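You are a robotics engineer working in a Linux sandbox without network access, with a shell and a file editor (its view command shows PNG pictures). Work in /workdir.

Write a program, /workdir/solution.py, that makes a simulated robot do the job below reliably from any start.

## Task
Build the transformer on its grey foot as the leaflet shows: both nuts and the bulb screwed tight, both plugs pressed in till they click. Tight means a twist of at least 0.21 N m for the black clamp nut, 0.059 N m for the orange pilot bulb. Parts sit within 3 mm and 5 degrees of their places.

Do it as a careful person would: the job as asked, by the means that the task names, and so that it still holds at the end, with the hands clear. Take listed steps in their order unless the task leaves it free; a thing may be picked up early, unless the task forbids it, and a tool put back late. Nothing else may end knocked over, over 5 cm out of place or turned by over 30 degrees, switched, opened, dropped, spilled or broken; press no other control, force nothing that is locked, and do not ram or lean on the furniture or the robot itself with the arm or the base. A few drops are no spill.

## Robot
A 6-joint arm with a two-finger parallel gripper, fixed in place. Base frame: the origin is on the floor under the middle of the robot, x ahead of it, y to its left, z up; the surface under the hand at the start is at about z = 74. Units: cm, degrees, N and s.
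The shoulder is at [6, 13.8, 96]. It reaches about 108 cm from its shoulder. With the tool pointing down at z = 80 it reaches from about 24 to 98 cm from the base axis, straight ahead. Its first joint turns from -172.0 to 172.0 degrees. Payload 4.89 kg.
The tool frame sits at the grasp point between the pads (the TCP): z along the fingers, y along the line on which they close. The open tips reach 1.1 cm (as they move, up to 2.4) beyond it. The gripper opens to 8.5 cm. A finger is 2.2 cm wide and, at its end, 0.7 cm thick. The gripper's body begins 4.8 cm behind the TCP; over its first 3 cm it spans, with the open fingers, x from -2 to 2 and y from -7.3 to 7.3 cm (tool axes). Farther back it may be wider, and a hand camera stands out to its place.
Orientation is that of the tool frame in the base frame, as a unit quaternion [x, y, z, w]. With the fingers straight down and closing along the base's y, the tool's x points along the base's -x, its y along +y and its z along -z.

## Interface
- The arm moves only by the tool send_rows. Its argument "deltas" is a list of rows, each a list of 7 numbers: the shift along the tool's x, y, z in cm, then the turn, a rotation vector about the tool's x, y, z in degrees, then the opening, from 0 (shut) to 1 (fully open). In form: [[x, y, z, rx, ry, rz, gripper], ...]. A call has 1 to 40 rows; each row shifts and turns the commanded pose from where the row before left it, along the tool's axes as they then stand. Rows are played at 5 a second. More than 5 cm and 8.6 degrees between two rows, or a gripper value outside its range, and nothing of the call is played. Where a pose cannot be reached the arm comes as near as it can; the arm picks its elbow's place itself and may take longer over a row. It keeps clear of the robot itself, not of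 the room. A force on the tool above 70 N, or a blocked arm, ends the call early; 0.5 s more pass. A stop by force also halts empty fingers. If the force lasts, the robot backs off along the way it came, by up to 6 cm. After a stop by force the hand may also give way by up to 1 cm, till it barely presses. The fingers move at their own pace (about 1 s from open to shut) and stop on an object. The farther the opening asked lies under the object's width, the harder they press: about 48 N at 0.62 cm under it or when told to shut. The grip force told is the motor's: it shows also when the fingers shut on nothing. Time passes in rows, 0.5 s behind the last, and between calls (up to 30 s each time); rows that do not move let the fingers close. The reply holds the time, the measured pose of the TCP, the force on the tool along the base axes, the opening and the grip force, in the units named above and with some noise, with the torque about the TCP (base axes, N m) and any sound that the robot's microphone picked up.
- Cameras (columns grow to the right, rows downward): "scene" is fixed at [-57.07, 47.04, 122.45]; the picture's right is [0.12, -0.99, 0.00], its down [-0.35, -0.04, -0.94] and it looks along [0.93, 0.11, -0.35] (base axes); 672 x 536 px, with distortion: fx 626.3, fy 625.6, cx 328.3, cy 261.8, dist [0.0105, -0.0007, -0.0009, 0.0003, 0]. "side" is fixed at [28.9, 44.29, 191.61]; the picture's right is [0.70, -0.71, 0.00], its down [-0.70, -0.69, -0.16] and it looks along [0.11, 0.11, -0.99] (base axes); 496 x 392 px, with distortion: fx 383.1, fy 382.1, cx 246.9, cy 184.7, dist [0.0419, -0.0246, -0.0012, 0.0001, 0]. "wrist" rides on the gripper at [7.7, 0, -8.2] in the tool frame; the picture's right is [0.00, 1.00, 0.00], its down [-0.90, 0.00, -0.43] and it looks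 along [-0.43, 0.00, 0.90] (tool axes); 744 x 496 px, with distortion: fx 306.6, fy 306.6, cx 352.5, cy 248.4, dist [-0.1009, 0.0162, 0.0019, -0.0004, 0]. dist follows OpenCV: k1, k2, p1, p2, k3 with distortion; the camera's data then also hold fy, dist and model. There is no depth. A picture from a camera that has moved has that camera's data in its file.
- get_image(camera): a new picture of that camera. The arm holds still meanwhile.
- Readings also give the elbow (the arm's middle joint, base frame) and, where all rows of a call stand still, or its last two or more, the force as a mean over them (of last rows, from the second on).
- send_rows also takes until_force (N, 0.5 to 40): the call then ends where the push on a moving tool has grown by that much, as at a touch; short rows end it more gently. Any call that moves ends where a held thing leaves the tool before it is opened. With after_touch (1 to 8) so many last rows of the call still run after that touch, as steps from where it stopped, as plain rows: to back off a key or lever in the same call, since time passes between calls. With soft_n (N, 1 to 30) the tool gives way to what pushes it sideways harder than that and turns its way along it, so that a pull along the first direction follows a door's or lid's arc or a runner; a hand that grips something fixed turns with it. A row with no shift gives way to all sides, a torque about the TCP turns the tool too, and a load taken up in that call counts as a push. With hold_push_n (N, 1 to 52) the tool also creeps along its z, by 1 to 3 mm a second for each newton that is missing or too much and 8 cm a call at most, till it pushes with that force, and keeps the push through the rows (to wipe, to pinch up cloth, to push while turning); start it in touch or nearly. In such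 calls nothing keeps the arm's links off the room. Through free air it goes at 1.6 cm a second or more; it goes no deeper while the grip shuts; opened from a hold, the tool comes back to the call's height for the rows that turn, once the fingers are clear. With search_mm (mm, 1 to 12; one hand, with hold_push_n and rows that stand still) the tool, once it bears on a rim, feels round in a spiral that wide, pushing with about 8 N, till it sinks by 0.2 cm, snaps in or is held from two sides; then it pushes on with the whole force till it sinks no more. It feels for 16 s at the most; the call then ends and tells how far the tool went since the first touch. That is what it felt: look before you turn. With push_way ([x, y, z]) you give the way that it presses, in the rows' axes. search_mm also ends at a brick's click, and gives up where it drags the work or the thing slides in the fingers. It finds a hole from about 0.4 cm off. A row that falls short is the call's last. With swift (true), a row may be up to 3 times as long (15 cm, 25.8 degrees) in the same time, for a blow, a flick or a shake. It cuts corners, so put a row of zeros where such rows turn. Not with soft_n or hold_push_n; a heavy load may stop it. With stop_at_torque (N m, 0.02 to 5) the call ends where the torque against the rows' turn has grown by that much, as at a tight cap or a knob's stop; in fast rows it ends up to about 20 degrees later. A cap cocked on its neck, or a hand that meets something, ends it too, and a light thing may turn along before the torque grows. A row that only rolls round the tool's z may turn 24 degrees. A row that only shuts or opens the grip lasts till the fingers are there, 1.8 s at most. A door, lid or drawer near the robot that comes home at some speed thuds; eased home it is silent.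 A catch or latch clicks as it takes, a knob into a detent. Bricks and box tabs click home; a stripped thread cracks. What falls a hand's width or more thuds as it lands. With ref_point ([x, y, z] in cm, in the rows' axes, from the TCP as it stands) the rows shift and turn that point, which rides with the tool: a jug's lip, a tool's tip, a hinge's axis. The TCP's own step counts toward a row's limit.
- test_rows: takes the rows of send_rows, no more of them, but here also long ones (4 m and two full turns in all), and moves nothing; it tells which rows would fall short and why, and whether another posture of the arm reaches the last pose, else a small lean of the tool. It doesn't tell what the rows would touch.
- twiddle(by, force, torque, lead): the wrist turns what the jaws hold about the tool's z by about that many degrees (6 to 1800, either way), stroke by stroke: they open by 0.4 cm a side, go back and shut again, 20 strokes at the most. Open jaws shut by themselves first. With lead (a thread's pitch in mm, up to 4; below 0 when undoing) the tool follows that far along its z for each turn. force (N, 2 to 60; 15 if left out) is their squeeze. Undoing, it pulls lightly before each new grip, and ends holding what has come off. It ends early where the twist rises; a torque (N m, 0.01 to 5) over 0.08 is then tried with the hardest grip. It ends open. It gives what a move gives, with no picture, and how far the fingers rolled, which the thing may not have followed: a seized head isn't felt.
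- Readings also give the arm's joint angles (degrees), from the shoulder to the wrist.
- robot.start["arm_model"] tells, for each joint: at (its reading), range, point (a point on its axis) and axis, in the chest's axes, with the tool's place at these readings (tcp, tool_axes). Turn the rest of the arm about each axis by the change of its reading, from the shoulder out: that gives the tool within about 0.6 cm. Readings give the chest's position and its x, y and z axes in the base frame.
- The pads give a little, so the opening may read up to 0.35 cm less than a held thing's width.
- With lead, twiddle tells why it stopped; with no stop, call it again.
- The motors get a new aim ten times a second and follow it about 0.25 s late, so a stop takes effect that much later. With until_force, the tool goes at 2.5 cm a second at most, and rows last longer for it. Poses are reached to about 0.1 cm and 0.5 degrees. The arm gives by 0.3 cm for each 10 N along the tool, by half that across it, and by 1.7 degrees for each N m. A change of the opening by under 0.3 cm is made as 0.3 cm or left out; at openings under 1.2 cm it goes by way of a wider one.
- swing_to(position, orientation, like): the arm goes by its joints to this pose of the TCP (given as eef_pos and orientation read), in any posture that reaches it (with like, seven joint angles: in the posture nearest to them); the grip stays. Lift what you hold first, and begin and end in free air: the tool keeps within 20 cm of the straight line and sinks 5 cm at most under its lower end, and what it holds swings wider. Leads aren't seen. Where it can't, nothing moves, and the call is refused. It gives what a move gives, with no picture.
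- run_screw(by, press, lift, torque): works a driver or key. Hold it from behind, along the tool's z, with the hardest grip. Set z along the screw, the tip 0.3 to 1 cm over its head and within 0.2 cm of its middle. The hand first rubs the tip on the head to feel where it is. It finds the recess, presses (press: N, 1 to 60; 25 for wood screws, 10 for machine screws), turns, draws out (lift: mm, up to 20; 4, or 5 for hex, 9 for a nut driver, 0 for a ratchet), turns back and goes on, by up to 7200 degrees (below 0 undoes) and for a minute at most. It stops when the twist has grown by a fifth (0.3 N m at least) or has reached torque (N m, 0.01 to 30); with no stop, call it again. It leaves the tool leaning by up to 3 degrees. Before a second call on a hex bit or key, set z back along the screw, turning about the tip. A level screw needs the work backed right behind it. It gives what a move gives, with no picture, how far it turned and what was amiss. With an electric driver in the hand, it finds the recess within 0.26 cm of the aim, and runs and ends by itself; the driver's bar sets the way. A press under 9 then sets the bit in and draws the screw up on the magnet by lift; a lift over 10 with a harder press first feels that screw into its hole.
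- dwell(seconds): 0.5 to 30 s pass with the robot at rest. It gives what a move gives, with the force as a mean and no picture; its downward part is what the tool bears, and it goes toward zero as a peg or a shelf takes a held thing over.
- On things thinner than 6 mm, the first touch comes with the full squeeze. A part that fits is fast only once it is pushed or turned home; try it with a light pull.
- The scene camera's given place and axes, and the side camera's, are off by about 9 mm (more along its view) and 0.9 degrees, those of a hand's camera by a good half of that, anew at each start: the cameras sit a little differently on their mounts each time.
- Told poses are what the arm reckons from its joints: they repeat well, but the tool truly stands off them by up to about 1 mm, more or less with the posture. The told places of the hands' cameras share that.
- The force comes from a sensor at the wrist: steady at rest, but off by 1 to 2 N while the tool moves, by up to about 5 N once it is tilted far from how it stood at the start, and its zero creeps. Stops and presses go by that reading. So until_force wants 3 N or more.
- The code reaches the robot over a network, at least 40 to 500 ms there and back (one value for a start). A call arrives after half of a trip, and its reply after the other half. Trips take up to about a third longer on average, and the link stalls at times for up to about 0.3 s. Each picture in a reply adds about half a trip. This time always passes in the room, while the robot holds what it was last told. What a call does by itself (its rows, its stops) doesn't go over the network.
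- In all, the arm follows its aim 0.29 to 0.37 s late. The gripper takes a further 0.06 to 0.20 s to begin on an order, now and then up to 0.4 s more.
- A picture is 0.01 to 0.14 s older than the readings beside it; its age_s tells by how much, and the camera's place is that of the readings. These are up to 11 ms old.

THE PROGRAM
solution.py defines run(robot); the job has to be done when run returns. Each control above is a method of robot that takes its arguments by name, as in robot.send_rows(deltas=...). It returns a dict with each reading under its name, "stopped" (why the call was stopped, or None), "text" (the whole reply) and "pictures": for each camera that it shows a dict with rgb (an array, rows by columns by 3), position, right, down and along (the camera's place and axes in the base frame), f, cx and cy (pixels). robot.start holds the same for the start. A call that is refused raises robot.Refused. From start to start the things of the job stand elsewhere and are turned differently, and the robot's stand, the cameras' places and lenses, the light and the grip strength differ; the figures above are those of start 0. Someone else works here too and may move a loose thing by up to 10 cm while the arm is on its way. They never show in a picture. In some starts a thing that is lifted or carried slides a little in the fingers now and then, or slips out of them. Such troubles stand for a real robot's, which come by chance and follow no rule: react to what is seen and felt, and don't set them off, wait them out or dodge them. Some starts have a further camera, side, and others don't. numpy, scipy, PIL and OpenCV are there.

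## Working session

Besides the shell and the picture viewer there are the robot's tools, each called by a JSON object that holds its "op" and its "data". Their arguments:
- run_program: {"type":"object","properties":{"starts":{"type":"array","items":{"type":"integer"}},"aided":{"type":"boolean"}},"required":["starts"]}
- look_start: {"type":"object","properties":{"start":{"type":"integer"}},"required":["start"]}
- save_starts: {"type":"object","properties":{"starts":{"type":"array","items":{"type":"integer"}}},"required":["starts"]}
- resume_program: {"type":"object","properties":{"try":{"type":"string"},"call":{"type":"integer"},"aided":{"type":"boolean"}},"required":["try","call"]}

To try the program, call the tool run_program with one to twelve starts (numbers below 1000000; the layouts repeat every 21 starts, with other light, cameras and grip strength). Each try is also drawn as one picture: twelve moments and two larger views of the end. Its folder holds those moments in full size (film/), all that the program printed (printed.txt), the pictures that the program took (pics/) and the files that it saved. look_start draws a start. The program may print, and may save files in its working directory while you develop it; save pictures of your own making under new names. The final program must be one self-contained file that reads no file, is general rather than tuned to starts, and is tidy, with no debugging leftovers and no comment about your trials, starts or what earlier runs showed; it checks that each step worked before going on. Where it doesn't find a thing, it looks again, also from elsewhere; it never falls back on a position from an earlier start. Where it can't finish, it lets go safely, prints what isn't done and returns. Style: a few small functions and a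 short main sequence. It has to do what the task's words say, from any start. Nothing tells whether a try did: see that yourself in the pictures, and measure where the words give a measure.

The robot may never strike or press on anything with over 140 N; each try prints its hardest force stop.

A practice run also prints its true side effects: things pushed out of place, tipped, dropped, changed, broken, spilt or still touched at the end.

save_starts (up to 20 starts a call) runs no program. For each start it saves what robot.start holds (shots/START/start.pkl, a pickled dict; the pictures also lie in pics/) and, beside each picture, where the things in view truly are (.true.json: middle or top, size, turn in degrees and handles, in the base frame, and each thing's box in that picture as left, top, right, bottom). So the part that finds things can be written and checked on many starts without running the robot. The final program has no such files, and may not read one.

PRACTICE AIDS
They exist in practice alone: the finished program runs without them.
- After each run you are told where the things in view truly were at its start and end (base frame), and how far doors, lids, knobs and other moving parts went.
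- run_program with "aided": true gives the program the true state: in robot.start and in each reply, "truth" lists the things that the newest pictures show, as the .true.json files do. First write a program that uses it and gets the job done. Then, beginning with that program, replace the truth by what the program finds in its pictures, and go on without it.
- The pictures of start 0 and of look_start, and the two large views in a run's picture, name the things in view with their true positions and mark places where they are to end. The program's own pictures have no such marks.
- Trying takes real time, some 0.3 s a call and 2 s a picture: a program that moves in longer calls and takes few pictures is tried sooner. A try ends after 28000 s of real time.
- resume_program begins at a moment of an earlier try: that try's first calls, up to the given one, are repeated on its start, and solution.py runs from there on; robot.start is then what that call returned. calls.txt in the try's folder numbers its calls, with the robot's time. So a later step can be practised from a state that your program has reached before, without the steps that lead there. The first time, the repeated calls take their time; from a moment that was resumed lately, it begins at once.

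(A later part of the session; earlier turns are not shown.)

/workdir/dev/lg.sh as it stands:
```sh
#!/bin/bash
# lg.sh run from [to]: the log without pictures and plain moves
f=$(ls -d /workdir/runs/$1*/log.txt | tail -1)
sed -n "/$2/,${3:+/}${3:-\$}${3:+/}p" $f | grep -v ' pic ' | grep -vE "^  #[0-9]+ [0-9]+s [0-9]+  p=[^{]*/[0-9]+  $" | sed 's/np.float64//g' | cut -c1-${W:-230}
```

{"op": "run_program", "data": {"starts": [40,45,47,55,31,80,63,25]}}

```text
start 40: the program ran to its end; ended at 541 s after 240 calls; force stops 0; side effects: none; picture: runs/031_start40/film.png
truly, at the start (base frame, cm): transformer foot middle [52.9, -50.1, 81.3], turned -135.0 degrees; iron core middle [59.7, -29.3, 78.8], turned -57.0 degrees; blue coil middle [44.2, -40.9, 76.6], turned 120.0 degrees; red coil middle [19.3, -39.1, 76.6], turned -119.0 degrees; iron yoke middle [47.5, -20.8, 75.0], turned 62.0 degrees; rubber saddle middle [80.8, -17.5, 75.6], turned -13.0 degrees; clamp bar middle [85.2, -26.1, 76.2], turned -110.0 degrees; black clamp nut middle [19.8, -89.8, 74.8], turned 20.0 degrees; black clamp nut middle [60.3, -58.3, 74.8], turned -131.0 degrees; yellow link plug middle [28.1, -90.3, 74.9], turned 14.0 degrees; white bulb holder middle [32.4, -45.2, 74.9], turned -70.0 degrees; orange pilot bulb middle [29.1, -61.7, 75.8], turned -70.0 degrees; left transformer parts board middle [74.0, -21.9, 74.8], turned -110.0 degrees
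truly, at the end (base frame, cm): transformer foot middle [52.9, -50.1, 81.3], turned -135.0 degrees; iron core middle [53.6, -50.8, 79.7], turned -135.0 degrees; blue coil middle [54.7, -47.0, 80.4], turned -135.0 degrees; red coil middle [19.5, -39.3, 76.6], turned -119.0 degrees; iron yoke middle [47.5, -20.8, 75.0], turned 62.0 degrees; rubber saddle middle [80.8, -17.5, 75.6], turned -13.0 degrees; clamp bar middle [85.2, -26.1, 76.2], turned -110.0 degrees; black clamp nut middle [19.8, -89.8, 74.8], turned 20.0 degrees; black clamp nut middle [60.3, -58.3, 74.8], turned -131.0 degrees; yellow link plug middle [28.1, -90.3, 74.9], turned 14.0 degrees; white bulb holder middle [32.4, -45.2, 74.9], turned -70.0 degrees; orange pilot bulb middle [31.7, -48.3, 74.9], turned -140.0 degrees; right transformer parts board middle [30.0, -72.6, 75.2], turned -127.0 degrees; transformer leaflet middle [65.6, -73.2, 87.3], turned -136.0 degrees
! Trouble: the hand does not get at the bulb.
! Trouble: the hand does not get at the bulb.
! Trouble: the red coil is not to be found.
! Trouble: the red coil is not to be found.
! Trouble: the red coil is not to be found.
! Trouble: the red coil is not to be found.
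! GAVE UP red coil

start 45: the program ran to its end; ended at 1253 s after 449 calls; force stops 0; side effects: none; picture: runs/031_start45/film.png
truly, at the start (base frame, cm): transformer foot middle [37.0, 57.7, 81.3], turned 111.0 degrees; iron core middle [10.2, 42.6, 78.8], turned -21.0 degrees; blue coil middle [8.5, 83.0, 76.6], turned -48.0 degrees; red coil middle [57.5, 55.4, 77.5], turned -117.0 degrees; iron yoke middle [16.0, 66.5, 75.9], turned -78.0 degrees; rubber saddle middle [18.9, 58.4, 75.2], turned -69.0 degrees; clamp bar middle [3.1, 68.9, 76.2], turned 18.0 degrees; black clamp nut middle [65.0, 64.7, 75.7], turned 102.0 degrees; black clamp nut middle [83.0, 49.7, 75.7], turned -10.0 degrees; yellow link plug middle [60.5, 39.4, 75.0], turned 8.0 degrees; white bulb holder middle [74.8, 77.0, 74.9], turned 126.0 degrees; orange pilot bulb middle [76.3, 51.1, 75.8], turned -75.0 degrees; left transformer parts board middle [6.8, 57.5, 74.8], turned 18.0 degrees; transformer leaflet middle [38.0, 83.1, 87.3], turned 0.0 degrees
truly, at the end (base frame, cm): transformer foot middle [37.0, 57.7, 81.3], turned 111.0 degrees; iron core middle [36.0, 57.3, 79.7], turned 111.0 degrees; blue coil middle [39.1, 54.7, 80.4], turned 111.0 degrees; red coil middle [36.6, 61.3, 80.4], turned 111.0 degrees; iron yoke middle [36.0, 57.3, 84.6], turned -69.0 degrees; rubber saddle middle [36.0, 57.4, 85.5], turned -69.0 degrees; clamp bar middle [36.0, 57.3, 86.7], turned 111.0 degrees; black clamp nut middle [39.0, 49.7, 88.0], turned 173.0 degrees; black clamp nut middle [33.1, 65.0, 88.0], turned -5.0 degrees; yellow link plug middle [42.0, 55.8, 79.8], turned -69.0 degrees; white bulb holder middle [39.4, 62.4, 80.3], turned -69.0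 degrees; orange pilot bulb middle [39.4, 62.4, 83.2], turned -131.0 degrees; transformer leaflet middle [38.0, 83.1, 87.3], turned 0.0 degrees; right transformer parts board middle [69.5, 57.9, 75.2], turned 9.0 degrees; left transformer parts board middle [6.8, 57.5, 74.8], turned 18.0 degrees
! Trouble: the arm stopped on its way: stopped in row 3: the held thing left the tool; the commanded pose is now the measured one.

start 47: the program ran to its end; ended at 1386 s after 462 calls; force stops 0; side effects: none; picture: runs/031_start47/film.png
truly, at the start (base frame, cm): transformer foot middle [71.9, 18.0, 81.3], turned 74.0 degrees; iron core middle [64.8, 36.8, 78.8], turned -31.0 degrees; blue coil middle [48.6, 25.9, 76.6], turned -166.0 degrees; red coil middle [91.0, -13.8, 76.6], turned 171.0 degrees; iron yoke middle [47.4, 56.9, 75.5], turned -123.0 degrees; rubber saddle middle [59.3, 63.1, 75.2], turned 152.0 degrees; clamp bar middle [78.2, 49.8, 76.2], turned -87.0 degrees; black clamp nut middle [76.8, -34.3, 74.8], turned -87.0 degrees; black clamp nut middle [77.6, -9.9, 75.7], turned 58.0 degrees; yellow link plug middle [55.8, 19.0, 74.9], turned 59.0 degrees; white bulb holder middle [54.4, 11.3, 74.9], turned -27.0 degrees; orange pilot bulb middle [66.3, -34.7, 74.9], turned 66.0 degrees
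truly, at the end (base frame, cm): transformer foot middle [71.9, 18.0, 81.3], turned 74.0 degrees; iron core middle [71.0, 18.3, 79.7], turned 74.0 degrees; blue coil middle [71.9, 14.4, 80.4], turned 74.0 degrees; red coil middle [73.9, 21.1, 80.4], turned 74.0 degrees; iron yoke middle [70.9, 18.2, 84.6], turned -107.0 degrees; rubber saddle middle [71.0, 18.2, 85.5], turned -107.0 degrees; clamp bar middle [70.9, 18.2, 86.7], turned -106.0 degrees; black clamp nut middle [73.2, 26.2, 88.0], turned 21.0 degrees; black clamp nut middle [68.6, 10.4, 88.0], turned 45.0 degrees; yellow link plug middle [74.8, 13.6, 79.8], turned 74.0 degrees; white bulb holder middle [76.8, 20.3, 80.3], turned 74.0 degrees; orange pilot bulb middle [76.9, 20.3, 83.2], turned -167.0 degrees; transformer leaflet middle [93.1, 17.0, 87.3], turned -90.0 degrees; left transformer parts board middle [66.3, 49.1, 74.8], turned -87.0 degrees

start 55: the program ran to its end; ended at 1319 s after 474 calls; force stops 0; side effects: none; picture: runs/031_start55/film.png
truly, at the start (base frame, cm): transformer foot middle [59.6, 45.5, 81.3], turned -126.0 degrees; iron core middle [50.6, 84.9, 77.9], turned 94.0 degrees; blue coil middle [19.2, 64.5, 77.5], turned -89.0 degrees; red coil middle [54.6, 23.1, 76.6], turned -21.0 degrees; iron yoke middle [35.5, 45.3, 75.0], turned -141.0 degrees; rubber saddle middle [21.0, 51.4, 75.2], turned -174.0 degrees; clamp bar middle [42.2, 72.4, 76.2], turned -45.0 degrees; black clamp nut middle [74.7, 34.5, 75.7], turned -106.0 degrees; black clamp nut middle [75.0, 41.8, 74.8], turned -40.0 degrees; yellow link plug middle [85.9, 8.7, 75.8], turned -28.0 degrees; white bulb holder middle [85.0, 31.3, 75.8], turned 136.0 degrees; orange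 pilot bulb middle [92.0, 23.7, 75.8], turned -111.0 degrees
truly, at the end (base frame, cm): transformer foot middle [59.6, 45.5, 81.3], turned -126.0 degrees; iron core middle [60.4, 44.9, 79.7], turned -127.0 degrees; blue coil middle [60.9, 48.9, 80.4], turned -126.0 degrees; red coil middle [56.7, 43.3, 80.4], turned -126.0 degrees; iron yoke middle [60.5, 44.9, 84.6], turned -127.0 degrees; rubber saddle middle [60.5, 44.9, 85.5], turned -127.0 degrees; clamp bar middle [60.3, 44.9, 86.7], turned -126.0 degrees; black clamp nut middle [55.5, 38.3, 88.0], turned -63.0 degrees; black clamp nut middle [65.2, 51.5, 88.0], turned 1.0 degrees; yellow link plug middle [58.5, 50.7, 79.8], turned 54.0 degrees; white bulb holder middle [54.3, 45.0, 80.3], turned 54.0 degrees; orange pilot bulb middle [54.3, 45.0, 83.2], turned -172.0 degrees; transformer leaflet middle [73.3, 65.6, 87.3], turned -45.0 degrees; left transformer parts board middle [33.7, 63.9, 74.8], turned -45.0 degrees; right transformer parts board middle [82.7, 23.0, 75.2], turned -26.0 degrees
! Trouble: the arm stopped on its way: stopped in row 5: the held thing left the tool; the commanded pose is now the measured one.
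! Trouble: the nut does not sit in its place.

start 31: the program ran to its end; ended at 1342 s after 563 calls; force stops 0; side effects: trafo bulb on the floor; picture: runs/031_start31/film.png
truly, at the start (base frame, cm): transformer foot middle [63.2, -7.6, 81.3], turned -63.0 degrees; iron core middle [66.8, 44.8, 77.9], turned 177.0 degrees; blue coil middle [58.8, 18.4, 77.5], turned 163.0 degrees; red coil middle [71.3, -51.0, 77.5], turned 120.0 degrees; iron yoke middle [51.2, 20.4, 75.9], turned -100.0 degrees; rubber saddle middle [46.6, 31.0, 75.6], turned -171.0 degrees; clamp bar middle [73.7, 28.2, 76.2], turned -94.0 degrees; black clamp nut middle [80.1, -45.9, 74.8], turned 97.0 degrees; black clamp nut middle [59.2, -57.2, 75.3], turned -92.0 degrees; yellow link plug middle [43.4, -47.4, 74.9], turned -28.0 degrees; white bulb holder middle [56.5, -49.0, 75.9], turned 165.0 degrees; orange pilot bulb middle [75.8, -28.3, 74.9], turned 66.0 degrees; right transformer parts board middle [61.5, -43.6, 75.2], turned -84.0 degrees
truly, at the end (base frame, cm): transformer foot middle [63.2, -7.6, 81.3], turned -63.0 degrees; iron core middle [64.1, -7.2, 79.7], turned 117.0 degrees; blue coil middle [60.8, -5.0, 80.4], turned -63.0 degrees; red coil middle [64.0, -11.2, 80.4], turned -63.0 degrees; iron yoke middle [64.1, -7.2, 84.6], turned 116.0 degrees; rubber saddle middle [64.1, -7.1, 85.5], turned 116.0 degrees; clamp bar middle [64.0, -7.1, 86.7], turned 117.0 degrees; black clamp nut middle [60.3, 0.1, 88.0], turned 31.0 degrees; black clamp nut middle [67.8, -14.5, 88.0], turned 60.0 degrees; yellow link plug middle [58.1, -6.4, 79.8], turned 117.0 degrees; white bulb holder middle [61.3, -12.6, 80.3], turned 117.0 degrees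; orange pilot bulb middle [96.8, -63.2, 0.9], turned -90.0 degrees; right transformer parts board middle [61.5, -43.6, 75.2], turned -84.0 degrees
! Trouble: the bulb is not to be found.
! Trouble: the bulb is not to be found.
! Trouble: the bulb is not to be found.
! Trouble: the bulb is not to be found.
! Trouble: the bulb is not to be found.
! Trouble: the bulb is not to be found.
! GAVE UP bulb

start 80: the program ran to its end; ended at 1317 s after 456 calls; force stops 0; side effects: none; picture: runs/031_start80/film.png
truly, at the start (base frame, cm): transformer foot middle [33.2, 58.6, 81.3], turned 99.0 degrees; iron core middle [-14.5, 58.3, 75.0], turned 124.0 degrees; blue coil middle [9.0, 84.8, 76.6], turned -62.0 degrees; red coil middle [46.5, 37.9, 76.6], turned 125.0 degrees; iron yoke middle [13.6, 39.0, 75.5], turned 113.0 degrees; rubber saddle middle [-3.2, 58.2, 75.6], turned -8.0 degrees; clamp bar middle [2.3, 68.8, 76.2], turned 9.0 degrees; black clamp nut middle [66.3, 84.5, 74.8], turned 69.0 degrees; black clamp nut middle [79.9, 72.2, 75.0], turned 19.0 degrees; yellow link plug middle [60.5, 43.7, 75.8], turned -173.0 degrees; white bulb holder middle [49.7, 56.3, 74.9], turned -111.0 degrees; orange pilot bulb middle [57.9, 65.8, 75.8], turned 44.0 degrees; left transformer parts board middle [4.1, 56.9, 74.8], turned 9.0 degrees
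truly, at the end (base frame, cm): transformer foot middle [33.2, 57.1, 81.3], turned 99.0 degrees; iron core middle [32.2, 57.0, 79.7], turned 99.0 degrees; blue coil middle [34.7, 53.9, 80.4], turned 100.0 degrees; red coil middle [33.6, 60.7, 80.4], turned 99.0 degrees; iron yoke middle [32.1, 57.8, 84.6], turned 99.0 degrees; rubber saddle middle [32.1, 57.8, 85.5], turned -81.0 degrees; clamp bar middle [32.2, 57.0, 86.7], turned 99.0 degrees; black clamp nut middle [33.5, 48.9, 88.0], turned 42.0 degrees; black clamp nut middle [46.0, 35.2, 74.8], turned -8.0 degrees; yellow link plug middle [60.5, 43.7, 75.8], turned -173.0 degrees; white bulb holder middle [49.7, 56.3, 74.9], turned -111.0 degrees; orange pilot bulb middle [78.7, 48.7, 76.7], turned -76.0 degrees; right transformer parts board middle [70.6, 53.8, 75.2], turned 7.0 degrees
! Trouble: the nut did not come tight.
! Trouble: the arm stopped on its way: stopped in row 4: the held thing left the tool; the commanded pose is now the measured one.
! Trouble: the nut does not go in.
! Trouble: the nut does not go in.
! GAVE UP nut

start 63: the program ran to its end; ended at 1305 s after 506 calls; force stops 1, the hardest at 70 N; side effects: none; picture: runs/031_start63/film.png
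truly, at the start (base frame, cm): transformer foot middle [42.7, 56.8, 81.3], turned -53.0 degrees; iron core middle [23.5, 50.5, 77.9], turned 16.0 degrees; blue coil middle [19.1, 61.0, 77.5], turned -131.0 degrees; red coil middle [80.1, 37.7, 77.3], turned 42.0 degrees; iron yoke middle [9.8, 85.1, 75.9], turned -60.0 degrees; rubber saddle middle [37.0, 89.8, 74.7], turned -59.0 degrees; clamp bar middle [25.2, 86.7, 76.2], turned -33.0 degrees; black clamp nut middle [83.5, 24.4, 74.8], turned 83.0 degrees; black clamp nut middle [76.1, 48.0, 74.8], turned -61.0 degrees; yellow link plug middle [29.6, 46.0, 74.9], turned 73.0 degrees; white bulb holder middle [60.7, 51.5, 74.9], turned -153.0 degrees; orange pilot bulb middle [63.7, 15.0, 75.8], turned -14.0 degrees; right transformer parts board middle [64.4, 27.1, 75.2], turned -32.0 degrees; transformer leaflet middle [60.4, 71.6, 87.3], turned -44.0 degrees
truly, at the end (base frame, cm): transformer foot middle [42.7, 56.8, 81.3], turned -53.0 degrees; iron core middle [43.5, 57.4, 79.7], turned 127.0 degrees; blue coil middle [39.8, 59.0, 80.4], turned -53.0 degrees; red coil middle [44.0, 53.4, 80.4], turned -54.0 degrees; iron yoke middle [43.5, 57.3, 84.6], turned -53.0 degrees; rubber saddle middle [43.4, 57.3, 85.5], turned -53.0 degrees; clamp bar middle [43.5, 57.4, 86.7], turned -53.0 degrees; black clamp nut middle [48.4, 50.8, 88.0], turned -170.0 degrees; black clamp nut middle [38.6, 64.0, 88.0], turned 42.0 degrees; yellow link plug middle [37.4, 57.1, 79.8], turned 127.0 degrees; white bulb holder middle [41.6, 51.6, 80.3], turned -54.0 degrees; orange pilot bulb middle [41.6, 51.6, 83.2], turned -35.0 degrees; transformer leaflet middle [60.4, 71.6, 87.3], turned -44.0 degrees; right transformer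 parts board middle [64.4, 27.1, 75.2], turned -32.0 degrees; left transformer parts board middle [18.6, 76.6, 74.8], turned -33.0 degrees
! Trouble: the bulb is not to be found.
! Trouble: the bulb is not to be found.

start 25: the program ran to its end; ended at 1278 s after 430 calls; force stops 0; side effects: none; picture: runs/031_start25/film.png
truly, at the start (base frame, cm): transformer foot middle [48.0, 57.8, 81.3], turned 0.0 degrees; iron core middle [15.4, 44.5, 78.8], turned 119.0 degrees; blue coil middle [27.5, 57.8, 77.1], turned -165.0 degrees; red coil middle [84.9, 66.9, 77.5], turned -153.0 degrees; iron yoke middle [3.7, 51.8, 75.9], turned 158.0 degrees; rubber saddle middle [34.4, 40.7, 74.7], turned -115.0 degrees; clamp bar middle [10.5, 70.5, 76.2], turned 9.0 degrees; black clamp nut middle [49.7, 44.7, 74.8], turned 156.0 degrees; black clamp nut middle [64.4, 61.6, 74.8], turned 54.0 degrees; yellow link plug middle [65.5, 52.8, 74.9], turned 95.0 degrees; white bulb holder middle [94.5, 56.0, 75.8], turned 158.0 degrees; orange pilot bulb middle [70.6, 54.4, 75.8], turned 72.0 degrees; left transformer parts board middle [12.3, 58.6, 74.8], turned 9.0 degrees
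truly, at the end (base frame, cm): transformer foot middle [48.0, 57.8, 81.3], turned 0.0 degrees; iron core middle [48.0, 58.8, 79.7], turned 0.0 degrees; blue coil middle [44.5, 56.8, 80.4], turned 0.0 degrees; red coil middle [51.5, 56.8, 80.4], turned -2.0 degrees; iron yoke middle [48.0, 58.8, 84.6], turned -1.0 degrees; rubber saddle middle [48.0, 58.8, 85.5], turned 179.0 degrees; clamp bar middle [48.0, 58.8, 86.7], turned 0.0 degrees; black clamp nut middle [56.2, 58.8, 88.0], turned 128.0 degrees; black clamp nut middle [39.8, 58.8, 88.0], turned -30.0 degrees; yellow link plug middle [44.5, 53.8, 79.8], turned 180.0 degrees; white bulb holder middle [51.4, 53.8, 80.3], turned 178.0 degrees; orange pilot bulb middle [51.4, 53.8, 83.2], turned -131.0 degrees; transformer leaflet middle [48.0, 83.1, 87.3], turned 0.0 degrees; right transformer parts board middle [82.8, 55.6, 75.2], turned 3.0 degrees; left transformer parts board middle [12.3, 58.6, 74.8], turned 9.0 degrees
```

```bash
cd /workdir && python dev/sum.py 031
```

```text
031_start25: | park@32 SL51 f0.18 | core@58 L0 | blue@80 L4 | red@102 BL30 L0 | yoke@141 L0 | sadd@163 L3 low0.49 slid | bar@185 L1 | nut@207 L1 T0.37 | nut@248 L0 T0.3 | plug@287 BL1 L52 d0.5 s0.3 r-0.1 off0.14 | hold@339 BL47 L45 d0.2 s0.0 | bulb@389 L23 slid f-0.12 T0.11 | end@430 t=1501
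031_start31: | park@32 BL8 (bulb 0.65 [-2.01 -0.47 -0.08]) (bulb 0.67 [-0.66 -1.05  0.03]) (bulb 0.89 [-0.27 -1.11 -1.73]) (bulb 0.74 [-0.74 -0.54  1.83]) (bulb 0.81 [-0.24 -1.14 -1.87]) (bulb 0.68 [-0.68 -0.5   1.72]) (bulb 0.83 [-0.33 -1.15 -1.74])
      [! Trouble: the bulb is not to be found.] (bulb 0.61 [-2.42 -3.45  1.71]) (bulb 0.67 [-0.39 -1.31 -1.68]) (bulb 0.72 [-0.64 -0.42  1.6 ]) (bulb 0.62 [-0.35 -1.25 -1.74]) (bulb 0.73 [-0.62 -0.37  1.71]) (bulb 0.57 [-0.38 -1.25 -1.65]) (bulb 0.58 [-0.58 -0.37  1.67]) (bulb 0.54 [-0.4  -1.28 -1.82])
      [! Trouble: the bulb is not to be found.] | core@133 L0 | blue@155 L0 | red@177 L0 | yoke@199 L2 | sadd@221 L5 low0.63 low0.61 HEARD 'thud'} | bar@243 L5 d1.8 s0.5 r0.3 slid f-0.05 | nut@276 L1 T0.34 | nut@314 L18 T0.37 | plug@353 L36 d0.8 s-0.0 | hold@386 L52 d0.8 s0.0 | bulb@419 (bulb 0 False) (bulb 0 False) (bulb 0 False)
      [! Trouble: the bulb is not to be found.]
      [! Trouble: the bulb is not to be found.]
      [! Trouble: the bulb is not to be found.]
      [! Trouble: the bulb is not to be found.]
      [! GAVE UP bulb] | end@563 t=1600
031_start40: | park@32 (bulb 0.57 [-2.96  6.93 -0.16]) (bulb 1.14 [ 5.85  5.96 -1.43]) SL50
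      [! Trouble: the hand does not get at the bulb.] BL3
      [! Trouble: the hand does not get at the bulb.] | core@82 L0 | blue@104 L0 | red@126
      [! Trouble: the red coil is not to be found.]
      [! Trouble: the red coil is not to be found.]
      [! Trouble: the red coil is not to be found.]
      [! Trouble: the red coil is not to be found.]
      [! GAVE UP red coil] | end@240 t=670
031_start45: | park@32 SL47 slid f0.14 | core@58 L0 d2.0 s2.0 slid f0.07 | blue@90 L0
      [! Trouble: the arm stopped on its way: stopped in row 3: the held thing left the tool; the commanded] (blue coil 1.23 [-2.8  -2.52  0.09]) L7 slid f0.33 slid f-0.05 | red@143 L0 | yoke@165 L1 | sadd@187 L19 low0.49 low0.58 | bar@209 L1 | nut@231 L0 T0.32 | nut@272 L8 T0.39 | plug@310 L50 d0.8 s0.1 off0.16 off0.20 | hold@355 BL33 L59 slid f-0.01 d0.2 s-0.1 | bulb@408 L7 low0.64 f-0.21 low0.62 sh0.63 T0.1 | end@449 t=1518
031_start47: | park@32 BL4 SL59 f-0.09 slid f-0.31 | core@78 L0 | blue@100 L0 | red@122 L0 | yoke@144 L9 | sadd@166 L26 low0.58 low0.55 off0.15 | bar@188 L1 | nut@210 L1 T0.41 | nut@248 L1 T0.3 | plug@288 BL2 SL46 L6 | hold@356 SL46 L0 d0.5 s0.5 r0.0 off0.16 off0.23 | bulb@421 L0 f-0.16 T0.1 off0.18 | end@462 t=1530
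031_start55: | park@32 SL58 slid f-0.02 | core@58 (core 0.41 [ 0.04  0.01 -0.05]) L23 | blue@80 L0 | red@102 L0
      [! Trouble: the arm stopped on its way: stopped in row 5: the held thing left the tool; the commanded] (red coil 1.07 [-3.1  -3.54  0.07]) L1 | yoke@150 L2 | sadd@172 L20 | bar@194 L3 slid f-0.01 d1.0 s-0.2 | nut@220 L0
      [! Trouble: the nut does not sit in its place.] T0.31 | nut@276 L2 s0.2 T0.3 | plug@317 L46 d0.9 s0.5 r0.4 d0.9 s0.3 r0.0 off0.16 | hold@371 BL1 L52 d0.8 s-0.1 | bulb@421 L0 slid f-0.06 T0.11 off0.27 | end@474 t=1539
031_start63: | park@32 SL58 (bulb 0.89 [ 3.27  8.47 -0.9 ]) (bulb 0.62 [-0.54  0.37  1.45]) (bulb 0.81 [ 0.2   1.26 -1.52]) (bulb 0.68 [-0.41  0.56  1.36]) (bulb 0.82 [ 0.15  1.43 -1.29]) (bulb 0.67 [-0.34  0.52  1.17]) (bulb 0.9 [ 0.13  1.45 -1.19]) (bulb 0.66 [-0.38  0.55  1.32])
      [! Trouble: the bulb is not to be found.] (bulb 0.93 [-0.46  4.61 -0.09])
      [! Trouble: the bulb is not to be found.] | core@123 L0 d2.0 s0.0 | blue@146 L0 | red@168 L6 | yoke@190 L3 slid | sadd@212 BL16 L2 low0.55 low0.61 | bar@251 L11 | nut@273 L0 T0.39 | nut@311 L2 T0.35 | plug@349 L50 slid f-0.07 d0.6 s0.0 off0.25 off0.18 | hold@385 BL0 SL46 slid f0.02 L0 slid f0.19 d0.5 s-0.0 | bulb@461 (bulb 1.04 [-0.87  5.94  0.1 ]) L43 slid f-0.13 off0.16 T0.1 | end@506 t=1586
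031_start80: | park@32 SL43 (bulb 0.89 [ 3.09 -4.41 -0.91]) (bulb 0.91 [-1.09  0.78  1.73]) (bulb 1.06 [-0.64  1.29 -1.98]) (bulb 0.87 [-0.88  0.54  1.92]) (bulb 0.93 [-0.72  1.29 -1.78]) (bulb 1.14 [-0.63  0.22  1.02]) SL35 f0.06 | core@89 BL37 L0 | blue@128 BL8 L0 | red@167 L0 | yoke@189 L7 | sadd@211 L2 slid | bar@233 L2 | nut@255 BL42 L1 T0.05
      [! Trouble: the nut did not come tight.] sh0.36 L2
      [! Trouble: the arm stopped on its way: stopped in row 4: the held thing left the tool; the commanded]
      [follow foot 0.17 [1.25 3.23]] L32 d0.9 s0.9 d0.9 s0.9 d0.9 s0.9
      [! Trouble: the nut does not go in.] L1 d1.0 s0.9 d0.9 s0.9 d0.9 s0.9
      [! Trouble: the nut does not go in.]
      [! GAVE UP nut] | end@456 t=1484
```

```bash
cd /workdir && bash dev/lg.sh 031_start80 '== nut' | head -90
```

```text
== nut 255 t=640
  #256 623s 17  p=67.90 77.73 81.57 F=1.2 2.4 -0.1 M=-0.21 0.09 0.16 w=3.24/0 q3=27.5/27.3  
  #258 627s 10  p=66.63 77.61 81.62 F=1.4 2.0 0.4 M=-0.16 0.14 0.18 w=3.24/0 q3=33.1/33.0  
locate nut 0.85 [ 0.13 -0.03 -0.45]
  #260 644s 2  p=66.64 77.61 81.62 F=1.4 2.0 0.2 M=-0.20 0.18 0.21 w=3.53/0 q3=33.1/33.0  
  #261 651s 28  p=66.37 80.00 80.52 F=1.1 1.5 0.2 M=-0.14 0.14 0.18 w=3.53/0 q3=33.3/33.2  
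take nut shift [0.02 1.34] [0.87 0.87] lean 42.0 grasp [1.16 0.15 2.1 ] [ 0.13 -0.99  0.  ] [-0.65 -0.09 -0.75] 3.5 None
  #263 654s 3  p=66.48 81.26 79.12 F=1.4 2.1 0.7 M=-0.24 0.10 0.13 w=3.53/0 q3=26.0/26.0  
  #264 656s 3 until_force=8 p=66.46 83.25 76.85 F=1.4 1.8 0.8 M=-0.23 0.14 0.17 w=3.53/0 q3=11.9/11.9  
  #265 658s 2  p=66.47 83.25 76.87 F=1.2 1.8 1.1 M=-0.23 0.16 0.19 w=2.76/39 q3=11.9/11.7  
  #266 660s 3  p=66.49 83.27 79.32 F=1.4 1.4 0.0 M=-0.12 0.17 0.18 w=2.76/39 q3=13.3/13.1  
  #268 668s 10 until_force=5 p=44.97 34.37 76.85 F=1.8 1.7 1.3 M=-0.18 0.24 -0.01 w=2.76/39 stopped in row 10: touch 
  #270 674s dwell seconds=4 p=44.97 34.37 76.85 F=1.8 2.0 0.1 M=-0.19 0.21 -0.03 w=3.07/0  
locate nut 1.03 [ 0.12 -0.03  0.08]
take nut shift [0.02 0.68] [0.86 0.76] lean 1.0 grasp [-0.    0.    1.65] [0. 1. 0.] [ 0.  0. -1.] 4.5 foot
  #281 700s 3 until_force=8 p=45.95 35.07 76.46 F=-0.3 0.2 -1.0 M=-0.02 -0.08 0.01 w=4.49/0  
   held [ 0.02 -0.01  0.02] [-0.   -0.05 -0.01] 0.84
      base [-0.01  0.02  0.  ] [-0.   -0.   -0.07] 0.86
   held [-0.  0.  0.] [ 0. -0.  0.] 0.9
      base [-0.01  0.02  0.  ] [-0.01 -0.   -0.22] 0.81
  #289 714s 8 until_force=7 p=33.51 50.21 90.48 F=0.7 0.5 -0.1 M=-0.05 0.16 0.01 w=3.0/38 stopped in row 7: touch 
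down to 0.06
sits nut [0.02 0.04 0.74] [-0.46  0.12  0.64] 0.88
  #299 732s 3 until_force=8 p=33.48 50.17 90.61 F=0.3 0.7 -0.7 M=-0.06 0.06 0.01 w=4.03/0  
  #300 801s twiddle by=1080 force=20 torque=0.28350000000000003 lead=1.2 p=33.48 50.26 90.37 F=-0.1 0.0 -1.3 M=0.02 -0.04 0.01 w=4.49/0  {'fingers rolled': 1010.0, 'strokes': 7}
  #301 868s twiddle by=1080 force=20 torque=0.28350000000000003 lead=1.2 p=33.46 50.26 90.05 F=0.6 0.0 -1.1 M=-0.04 0.08 -0.01 w=4.49/0  {'fingers rolled': 900.0, 'strokes': 6}
  #302 906s twiddle by=1080 force=20 torque=0.28350000000000003 lead=1.2 p=33.47 50.27 90.00 F=0.3 0.5 -1.0 M=-0.06 0.04 0.00 w=4.49/0 the twist at the wrist rose to the torque asked for {'fingers rolled': 255.0, 'strokes': 4}
   twist 0.05 11
! Trouble: the nut did not come tight.
  #321 938s 3 until_force=25 p=33.25 50.22 101.01 F=-0.1 1.4 -1.3 M=-0.19 -0.02 -0.01 w=4.08/0  
  #322 939s 2 until_force=10 p=33.25 50.22 101.00 F=-0.2 1.2 -1.4 M=-0.20 -0.03 -0.01 w=4.08/0  
sits nut [0.07 0.08 0.57] [ 0.46 -0.24  0.81] 0.36
take nut shift [0.06 2.07] [0.74 0.7 ] lean 2.0 grasp [0.   0.   1.65] [ 0. -1.  0.] [-0.  0. -1.] 4.5 foot
  #340 975s 3 until_force=8 p=33.45 50.19 89.67 F=0.7 0.8 -0.7 M=-0.12 0.07 0.01 w=4.49/0  
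  #342 979s 4  p=33.49 50.24 93.70 F=0.7 0.1 -1.2 M=-0.02 0.11 0.01 w=0.0/32 stopped in row 4: the held thing left the tool 
! Trouble: the arm stopped on its way: stopped in row 4: the held thing left the tool; the commanded pose is now the measured one.
  #345 985s 3 until_force=25 p=33.49 50.19 99.69 F=0.3 0.5 -1.1 M=-0.08 0.04 -0.01 w=0.0/31  
  #346 986s 2 until_force=10 p=33.49 50.19 99.68 F=0.3 0.4 -1.2 M=-0.05 0.06 -0.01 w=0.0/32  
follow foot 0.17 [1.25 3.23]
  #363 1022s 8  p=75.99 62.59 99.12 F=1.8 1.3 -0.6 M=-0.20 0.16 0.00 w=0.0/31 q3=32.0/32.0  
  #365 1026s 8  p=82.85 36.54 100.41 F=0.0 0.0 -1.5 M=-0.14 0.10 0.01 w=0.0/32 q3=28.0/28.2  
  #369 1045s 19  p=76.27 69.74 83.40 F=1.8 1.8 -0.5 M=-0.18 0.24 0.04 w=0.0/32 q3=18.5/18.7  
  #371 1048s 6  p=72.86 72.33 81.32 F=2.4 1.4 0.0 M=-0.20 0.15 -0.17 w=0.0/31 q3=28.6/28.5  
locate nut 0.92 [ 0.01 -0.05 -0.  ]
  #373 1052s 2  p=72.87 72.32 81.32 F=2.0 1.9 -0.4 M=-0.16 0.18 -0.14 w=4.51/0 q3=28.6/28.5  
  #374 1058s 21  p=75.96 71.00 81.51 F=1.9 2.0 -0.9 M=-0.18 0.19 -0.06 w=4.51/0 q3=30.3/30.4  
take nut shift [0.01 2.07] [0.82 0.83] lean 32.0 grasp [1.61 0.   2.1 ] [ 0. -1.  0.] [-0.61  0.   -0.79] 4.5 foot
  #376 1060s 3  p=76.81 71.41 79.70 F=1.6 1.5 -0.4 M=-0.17 0.17 -0.06 w=4.51/0 q3=24.2/24.1  
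  #377 1063s 3 until_force=8 p=78.46 71.81 77.18 F=1.5 1.4 -0.1 M=-0.20 0.15 -0.09 w=4.51/0 q3=10.6/10.2  
  #378 1065s 2  p=78.46 71.81 77.19 F=1.2 1.3 0.3 M=-0.15 0.16 -0.05 w=2.88/38 q3=10.6/10.2  
  #379 1067s 3  p=78.47 71.80 79.67 F=1.8 2.3 -1.3 M=-0.25 0.13 -0.15 w=2.88/39 q3=11.5/11.3  
   held [0.01 0.01 0.01] [ 0.06 -0.   -0.04] 0.76
      base [ 0.03 -0.01  0.  ] [-0.   -0.01  0.6 ] 0.38
   held [-0. -0. -0.] [-0.01 -0.01  0.01] 0.78
      base [ 0.01 -0.01 -0.  ] [-0.    0.    0.81] 0.33
  #385 1078s 8 until_force=7 p=32.20 48.00 91.74 F=2.1 2.6 1.0 M=-0.27 0.24 -0.04 w=2.88/39 stopped in row 4: touch 
down to 0.95
  #386 1096s 3 hold_push_n=12 search_mm=3 p=31.88 47.95 91.71 F=2.2 2.1 7.8 M=-0.16 0.21 -0.02 w=2.83/38  {'the tool went since the first touch': [-0.3, -0.03, -0.01]}
searched to 0.93
   held [-0.  0. -0.] [-0.01  0.09  0.  ] 0.79
      base [-0.    0.02  0.  ] [-0.01 -0.    1.09] 0.41
   held [-0. -0.  0.] [-0.01  0.01  0.01] 0.8
      base [ 0.03 -0.02 -0.  ] [-0.    0.01  0.57] 0.33
  #392 1104s 9 until_force=7 p=32.25 48.00 91.71 F=1.9 2.2 0.9 M=-0.22 0.23 -0.01 w=2.83/39 stopped in row 5: touch 
down to 0.93
  #393 1122s 3 hold_push_n=12 search_mm=4 p=32.30 47.95 91.72 F=1.9 2.3 7.7 M=-0.10 0.11 -0.04 w=2.83/39  {'the tool went since the first touch': [0.06, -0.04, -0.01]}
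searched to 0.94
   held [ 0. -0.  0.] [ 0.01  0.06 -0.01] 0.79
      base [0.02 0.01 0.  ] [-0.01 -0.01  1.02] 0.37
   held [-0.  0. -0.] [-0.   -0.04  0.  ] 0.8
      base [0.01 0.01 0.  ] [-0.01 -0.01  0.99] 0.35
  #399 1132s 8 until_force=7 p=32.27 47.90 91.74 F=2.6 2.5 1.0 M=-0.20 0.28 0.01 w=2.83/39 stopped in row 5: touch 
down to 0.94
  #400 1150s 3 hold_push_n=12 search_mm=5 p=32.76 47.70 91.69 F=2.0 2.3 7.7 M=-0.22 0.16 -0.03 w=2.83/39  {'the tool went since the first touch': [0.52, -0.23, -0.01]}
searched to 0.91
! Trouble: the nut does not go in.
  #402 1155s 5 until_force=25 p=32.77 47.64 98.55 F=2.1 2.6 -0.3 M=-0.27 0.23 -0.05 w=2.83/39  
  #403 1156s 2 until_force=10 p=32.77 47.64 98.55 F=2.0 2.7 -0.5 M=-0.27 0.21 -0.07 w=2.83/38  
  #405 1162s 10 until_force=5 p=44.62 34.26 76.89 F=2.2 2.7 0.1 M=-0.26 0.22 -0.07 w=2.83/39 stopped in row 10: touch 
  #407 1169s dwell seconds=4 p=44.62 34.26 76.89 F=2.2 2.7 -0.2 M=-0.29 0.21 -0.10 w=3.12/0  
locate nut 1.06 [ 0.06  0.   -0.02]
take nut shift [0.01 0.54] [0.9  0.84] lean 1.0 grasp [ 0.   -0.    1.94] [-0.26 -0.97  0.  ] [-0.  0. -1.] 4.6 foot
  #424 1208s 3 until_force=8 p=46.04 35.02 76.76 F=0.1 1.2 -0.9 M=-0.17 -0.01 0.02 w=4.61/0  
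   held [-0.02 -0.   -0.01] [ 0.01  0.04 -0.01] 0.87
      base [ 0.   -0.02 -0.  ] [0.   0.01 0.15] 0.49
   held [ 0. -0.  0.] [-0.01 -0.02  0.  ] 0.85
      base [-0.01 -0.02 -0.  ] [0.01 0.01 0.19] 0.47
  #432 1222s 8 until_force=7 p=33.50 48.89 91.61 F=0.1 1.4 -0.2 M=-0.18 0.00 0.02 w=2.88/39 stopped in row 4: touch 
down to 0.97
  #433 1239s 3 hold_push_n=12 search_mm=3 p=33.19 48.84 91.58 F=0.1 0.7 6.9 M=-0.28 0.06 0.02 w=2.81/39  {'the tool went since the first touch': [-0.29, -0.05, -0.03]}
```

```bash
cd /workdir && sed -n '/#302 /,/#345 /p' runs/031_start80/log.txt | cut -c1-200; for s in 45 55 25; do echo; grep -B1 -A14 'rose to the torque' runs/031_start$s/log.txt | cut -c1-170 | head -16; done
```

```text
  #302 906s twiddle by=1080 force=20 torque=0.28350000000000003 lead=1.2 p=33.47 50.27 90.00 F=0.3 0.5 -1.0 M=-0.06 0.04 0.00 w=4.49/0 the twist at the wrist rose to the torque asked for {'fingers rol
  #303 907s 2  p=33.47 50.27 90.00 F=0.2 0.5 -1.0 M=-0.07 0.02 0.00 w=4.49/0  
  #304 909s 2  p=33.47 50.26 90.01 F=0.1 0.4 -0.7 M=0.11 0.26 -0.14 w=3.0/39  
  #305 911s 2  p=33.47 50.26 90.00 F=0.3 -0.7 -0.1 M=-0.20 -0.04 0.11 w=3.0/39  
  #306 912s 2  p=33.47 50.26 90.00 F=0.1 0.5 -0.7 M=-0.31 -0.13 0.17 w=3.0/39  
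  #307 914s 2  p=33.47 50.27 89.99 F=0.1 0.2 -0.3 M=-0.28 -0.02 0.16 w=3.0/39  
  #308 916s 2  p=33.48 50.27 89.99 F=0.5 0.8 -1.1 M=-0.28 -0.11 0.19 w=3.0/38  
  #309 917s 2  p=33.46 50.26 89.98 F=0.7 0.6 -0.9 M=-0.25 -0.07 0.23 w=3.0/38  
  #310 919s 2  p=33.46 50.26 89.98 F=0.9 0.2 -0.5 M=-0.22 -0.04 0.24 w=2.95/39  
  #311 920s 2  p=33.47 50.26 89.97 F=1.5 1.7 -1.1 M=-0.16 0.02 0.29 w=2.95/39  
  #312 922s 2  p=33.47 50.26 89.97 F=0.7 0.9 -0.6 M=-0.13 0.06 0.24 w=2.95/39  
  #313 923s 2  p=33.47 50.27 89.97 F=-0.1 0.9 -0.8 M=-0.22 -0.07 0.21 w=2.95/39  
  #314 925s 2  p=33.47 50.26 89.96 F=-0.1 0.8 -0.9 M=-0.23 -0.10 0.14 w=2.93/39  
  #315 927s 2  p=33.47 50.26 89.96 F=0.5 1.0 -0.9 M=-0.05 0.19 0.15 w=2.93/39  
  #316 928s 2  p=33.47 50.27 89.96 F=0.7 1.3 -0.9 M=0.11 0.25 0.05 w=2.88/39  
   twist 0.05 11
  #317 930s 2  p=33.46 50.26 89.96 F=0.8 1.1 -0.9 M=-0.15 0.09 0.00 w=4.08/0  
  #318 932s 5  p=33.40 50.22 95.02 F=0.0 0.1 -0.7 M=-0.05 -0.01 -0.01 w=4.08/0  
! Trouble: the nut did not come tight.
  #319 934s 2  p=33.40 50.22 95.01 F=-0.1 0.2 -0.8 M=-0.03 -0.01 -0.01 w=4.08/0  
  #320 936s 5  p=33.24 50.21 100.03 F=0.2 -0.1 -1.5 M=-0.01 0.07 -0.01 w=4.08/0  
  #321 938s 3 until_force=25 p=33.25 50.22 101.01 F=-0.1 1.4 -1.3 M=-0.19 -0.02 -0.01 w=4.08/0  
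  #322 939s 2 until_force=10 p=33.25 50.22 101.00 F=-0.2 1.2 -1.4 M=-0.20 -0.03 -0.01 w=4.08/0  
  #323 942s 8  p=31.43 50.60 107.23 F=0.7 0.9 -0.6 M=-0.08 0.12 0.06 w=4.08/0  
  #324 pic 100 nut
  #325 949s 23  p=37.51 62.56 100.54 F=-0.7 -1.0 -1.7 M=0.08 -0.03 0.00 w=4.08/0  
  #326 pic 101 nut
  #327 952s 7  p=36.35 49.82 99.30 F=0.6 1.1 -0.7 M=-0.06 0.14 0.08 w=4.08/0  
  #328 pic 102 nut
  #329 pic 103 nut
  #330 957s 10  p=35.71 54.15 96.50 F=-0.4 -0.8 -1.4 M=0.01 -0.03 0.00 w=4.08/0  
  #331 pic 104 nut
sits nut [0.07 0.08 0.57] [ 0.46 -0.24  0.81] 0.36
  #332 960s 3  p=35.58 54.18 97.00 F=0.1 -0.4 -1.5 M=-0.06 0.08 -0.02 w=4.08/0  
  #333 pic 105 nut
  #334 963s 7  p=35.30 48.06 97.62 F=0.8 1.5 -0.5 M=-0.21 0.14 0.09 w=4.08/0  
  #335 pic 106 nut
  #336 966s 2  p=35.29 48.05 97.61 F=1.0 1.7 -0.3 M=-0.19 0.17 0.10 w=4.49/0  
  #337 970s 10  p=33.60 50.17 94.78 F=0.4 0.0 -1.4 M=-0.01 0.03 0.00 w=4.49/0  
  #338 pic 107 nut
take nut shift [0.06 2.07] [0.74 0.7 ] lean 2.0 grasp [0.   0.   1.65] [ 0. -1.  0.] [-0.  0. -1.] 4.5 foot
  #339 972s 3  p=33.58 50.17 92.67 F=0.5 0.4 -0.8 M=-0.01 0.00 0.00 w=4.49/0  
  #340 975s 3 until_force=8 p=33.45 50.19 89.67 F=0.7 0.8 -0.7 M=-0.12 0.07 0.01 w=4.49/0  
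  #341 977s 2  p=33.50 50.20 89.69 F=2.0 0.9 -0.7 M=-0.03 0.02 0.00 w=2.93/39  
  #342 979s 4  p=33.49 50.24 93.70 F=0.7 0.1 -1.2 M=-0.02 0.11 0.01 w=0.0/32 stopped in row 4: the held thing left the tool 
! Trouble: the arm stopped on its way: stopped in row 4: the held thing left the tool; the commanded pose is now the measured one.
  #343 981s 2  p=33.49 50.25 93.69 F=0.2 0.2 -0.9 M=0.00 0.02 0.01 w=0.0/32  
  #344 983s 5  p=33.50 50.17 98.71 F=0.4 -0.1 -1.4 M=0.02 0.07 -0.01 w=0.0/31  
  #345 985s 3 until_force=25 p=33.49 50.19 99.69 F=0.3 0.5 -1.1 M=-0.08 0.04 -0.01 w=0.0/31  

  #260 628s twiddle by=1080 force=20 torque=0.28350000000000003 lead=1.2 p=38.96 49.68 90.18 F=1.0 -0.0 0.8 M=0.00 0.13 -0.01 w=4.14/0  {'fingers rolled': 900.0, 'strokes
  #261 664s twiddle by=1080 force=20 torque=0.28350000000000003 lead=1.2 p=38.96 49.62 90.13 F=1.0 1.0 0.5 M=-0.16 0.12 0.00 w=4.11/0 the twist at the wrist rose to the t
  #262 665s 2  p=38.96 49.62 90.13 F=0.9 1.0 0.6 M=-0.15 0.14 -0.01 w=4.11/0  
  #263 666s 2  p=38.96 49.62 90.14 F=1.0 1.1 0.8 M=-0.20 -0.06 -0.21 w=2.85/51  
  #264 668s 2  p=38.96 49.62 90.14 F=1.8 0.9 0.0 M=-0.02 0.15 -0.16 w=2.85/50  
  #265 669s 2  p=38.96 49.62 90.14 F=0.7 1.0 0.1 M=-0.08 0.04 0.02 w=2.81/51  
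  #266 670s 2  p=38.96 49.62 90.14 F=-0.2 0.7 1.4 M=-0.25 0.08 0.19 w=2.77/51  
  #267 671s 2  p=38.96 49.63 90.14 F=0.4 0.1 0.4 M=-0.01 0.11 0.31 w=2.77/50  
   twist 0.32 4
  #268 672s 2  p=38.96 49.63 90.15 F=0.7 0.2 0.3 M=0.00 0.10 -0.01 w=4.07/0  
  #269 674s 5  p=38.92 49.60 95.09 F=0.4 0.1 -0.1 M=-0.06 0.10 -0.02 w=4.07/0  
  #270 pic 86 nut
  #271 676s 7  p=42.04 52.88 96.59 F=0.6 0.7 0.2 M=-0.10 0.18 -0.08 w=4.07/0  
  #272 pic 87 nut
sits nut [-0.01  0.01 -0.02] [-0.2   0.09 -7.89] 0.82
== nut 272 t=784

  #262 663s twiddle by=1080 force=20 torque=0.28350000000000003 lead=1.2 p=65.17 51.54 90.07 F=0.2 0.0 -0.1 M=0.01 0.04 0.01 w=4.48/0  {'fingers rolled': 900.0, 'strokes'
  #263 698s twiddle by=1080 force=20 torque=0.28350000000000003 lead=1.2 p=65.11 51.51 90.03 F=0.5 -0.1 0.3 M=0.02 0.03 0.01 w=4.48/0 the twist at the wrist rose to the t
  #264 699s 2  p=65.11 51.51 90.03 F=0.5 -0.0 0.3 M=-0.04 0.07 0.01 w=4.48/0  
  #265 701s 2  p=65.11 51.50 90.03 F=0.5 -0.1 0.5 M=-0.08 -0.20 0.02 w=2.8/47  
  #266 702s 2  p=65.11 51.51 90.03 F=0.3 -0.9 0.6 M=0.27 0.28 0.07 w=2.76/47  
  #267 704s 2  p=65.11 51.51 90.03 F=2.4 -0.4 0.1 M=0.00 0.15 0.18 w=2.76/46  
  #268 705s 2  p=65.11 51.51 90.03 F=2.0 -0.4 0.1 M=-0.03 0.17 0.22 w=2.76/47  
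  #269 706s 2  p=65.11 51.51 90.03 F=2.1 0.0 -0.2 M=-0.02 -0.03 0.27 w=2.76/46  
  #270 707s 2  p=65.11 51.51 90.03 F=0.5 -0.8 1.2 M=-0.07 0.05 0.27 w=2.76/47  
  #271 708s 2  p=65.11 51.51 90.03 F=1.0 0.9 0.7 M=-0.30 -0.16 0.32 w=2.76/47  
   twist 0.31 6
  #272 710s 2  p=65.11 51.51 90.03 F=0.3 0.2 0.7 M=-0.09 -0.01 0.00 w=4.08/0  
  #273 712s 5  p=65.12 51.53 94.99 F=0.1 -0.4 0.2 M=0.03 -0.02 0.00 w=4.08/0  
  #274 pic 89 nut
  #275 716s 15  p=65.37 50.23 97.50 F=0.4 -0.2 0.3 M=0.07 0.05 -0.02 w=4.08/0  
  #276 pic 90 nut

  #236 613s twiddle by=1080 force=20 torque=0.28350000000000003 lead=1.2 p=39.79 58.83 90.08 F=0.2 -0.7 0.4 M=0.09 0.04 0.00 w=4.15/0  {'fingers rolled': 910.0, 'strokes'
  #237 640s twiddle by=1080 force=20 torque=0.28350000000000003 lead=1.2 p=39.80 58.83 90.07 F=0.2 -0.3 0.4 M=0.04 0.07 0.00 w=4.15/0 the twist at the wrist rose to the t
  #238 641s 2  p=39.80 58.83 90.07 F=0.2 -0.3 0.4 M=0.03 0.05 0.00 w=4.15/0  
  #239 643s 2  p=39.80 58.83 90.08 F=0.2 -0.3 0.8 M=0.22 -0.24 -0.04 w=2.81/49  
  #240 644s 2  p=39.80 58.84 90.08 F=-0.5 -1.2 1.7 M=0.00 0.24 0.26 w=2.76/49  
  #241 646s 2  p=39.80 58.84 90.07 F=-0.6 -1.3 1.9 M=-0.04 0.31 0.29 w=2.76/48  
  #242 647s 2  p=39.80 58.84 90.07 F=1.3 0.4 0.2 M=0.11 -0.09 0.29 w=2.76/49  
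  #243 648s 2  p=39.81 58.84 90.07 F=-0.5 -1.2 1.4 M=-0.01 0.37 0.37 w=2.76/48  
   twist 0.37 4
  #244 650s 2  p=39.81 58.84 90.06 F=-0.3 -1.1 0.2 M=0.17 -0.03 -0.01 w=4.08/0  
  #245 652s 5  p=39.75 58.87 95.08 F=-0.4 -0.5 0.4 M=0.08 -0.02 -0.01 w=4.08/0  
  #246 pic 79 nut
  #247 655s 9  p=40.27 54.57 96.53 F=0.5 1.7 0.9 M=-0.27 0.10 0.03 w=4.08/0  
  #248 pic 80 nut
sits nut [-0.03  0.02  0.1 ] [ 0.24 -0.26 -3.12] 0.78
== nut 248 t=741
```

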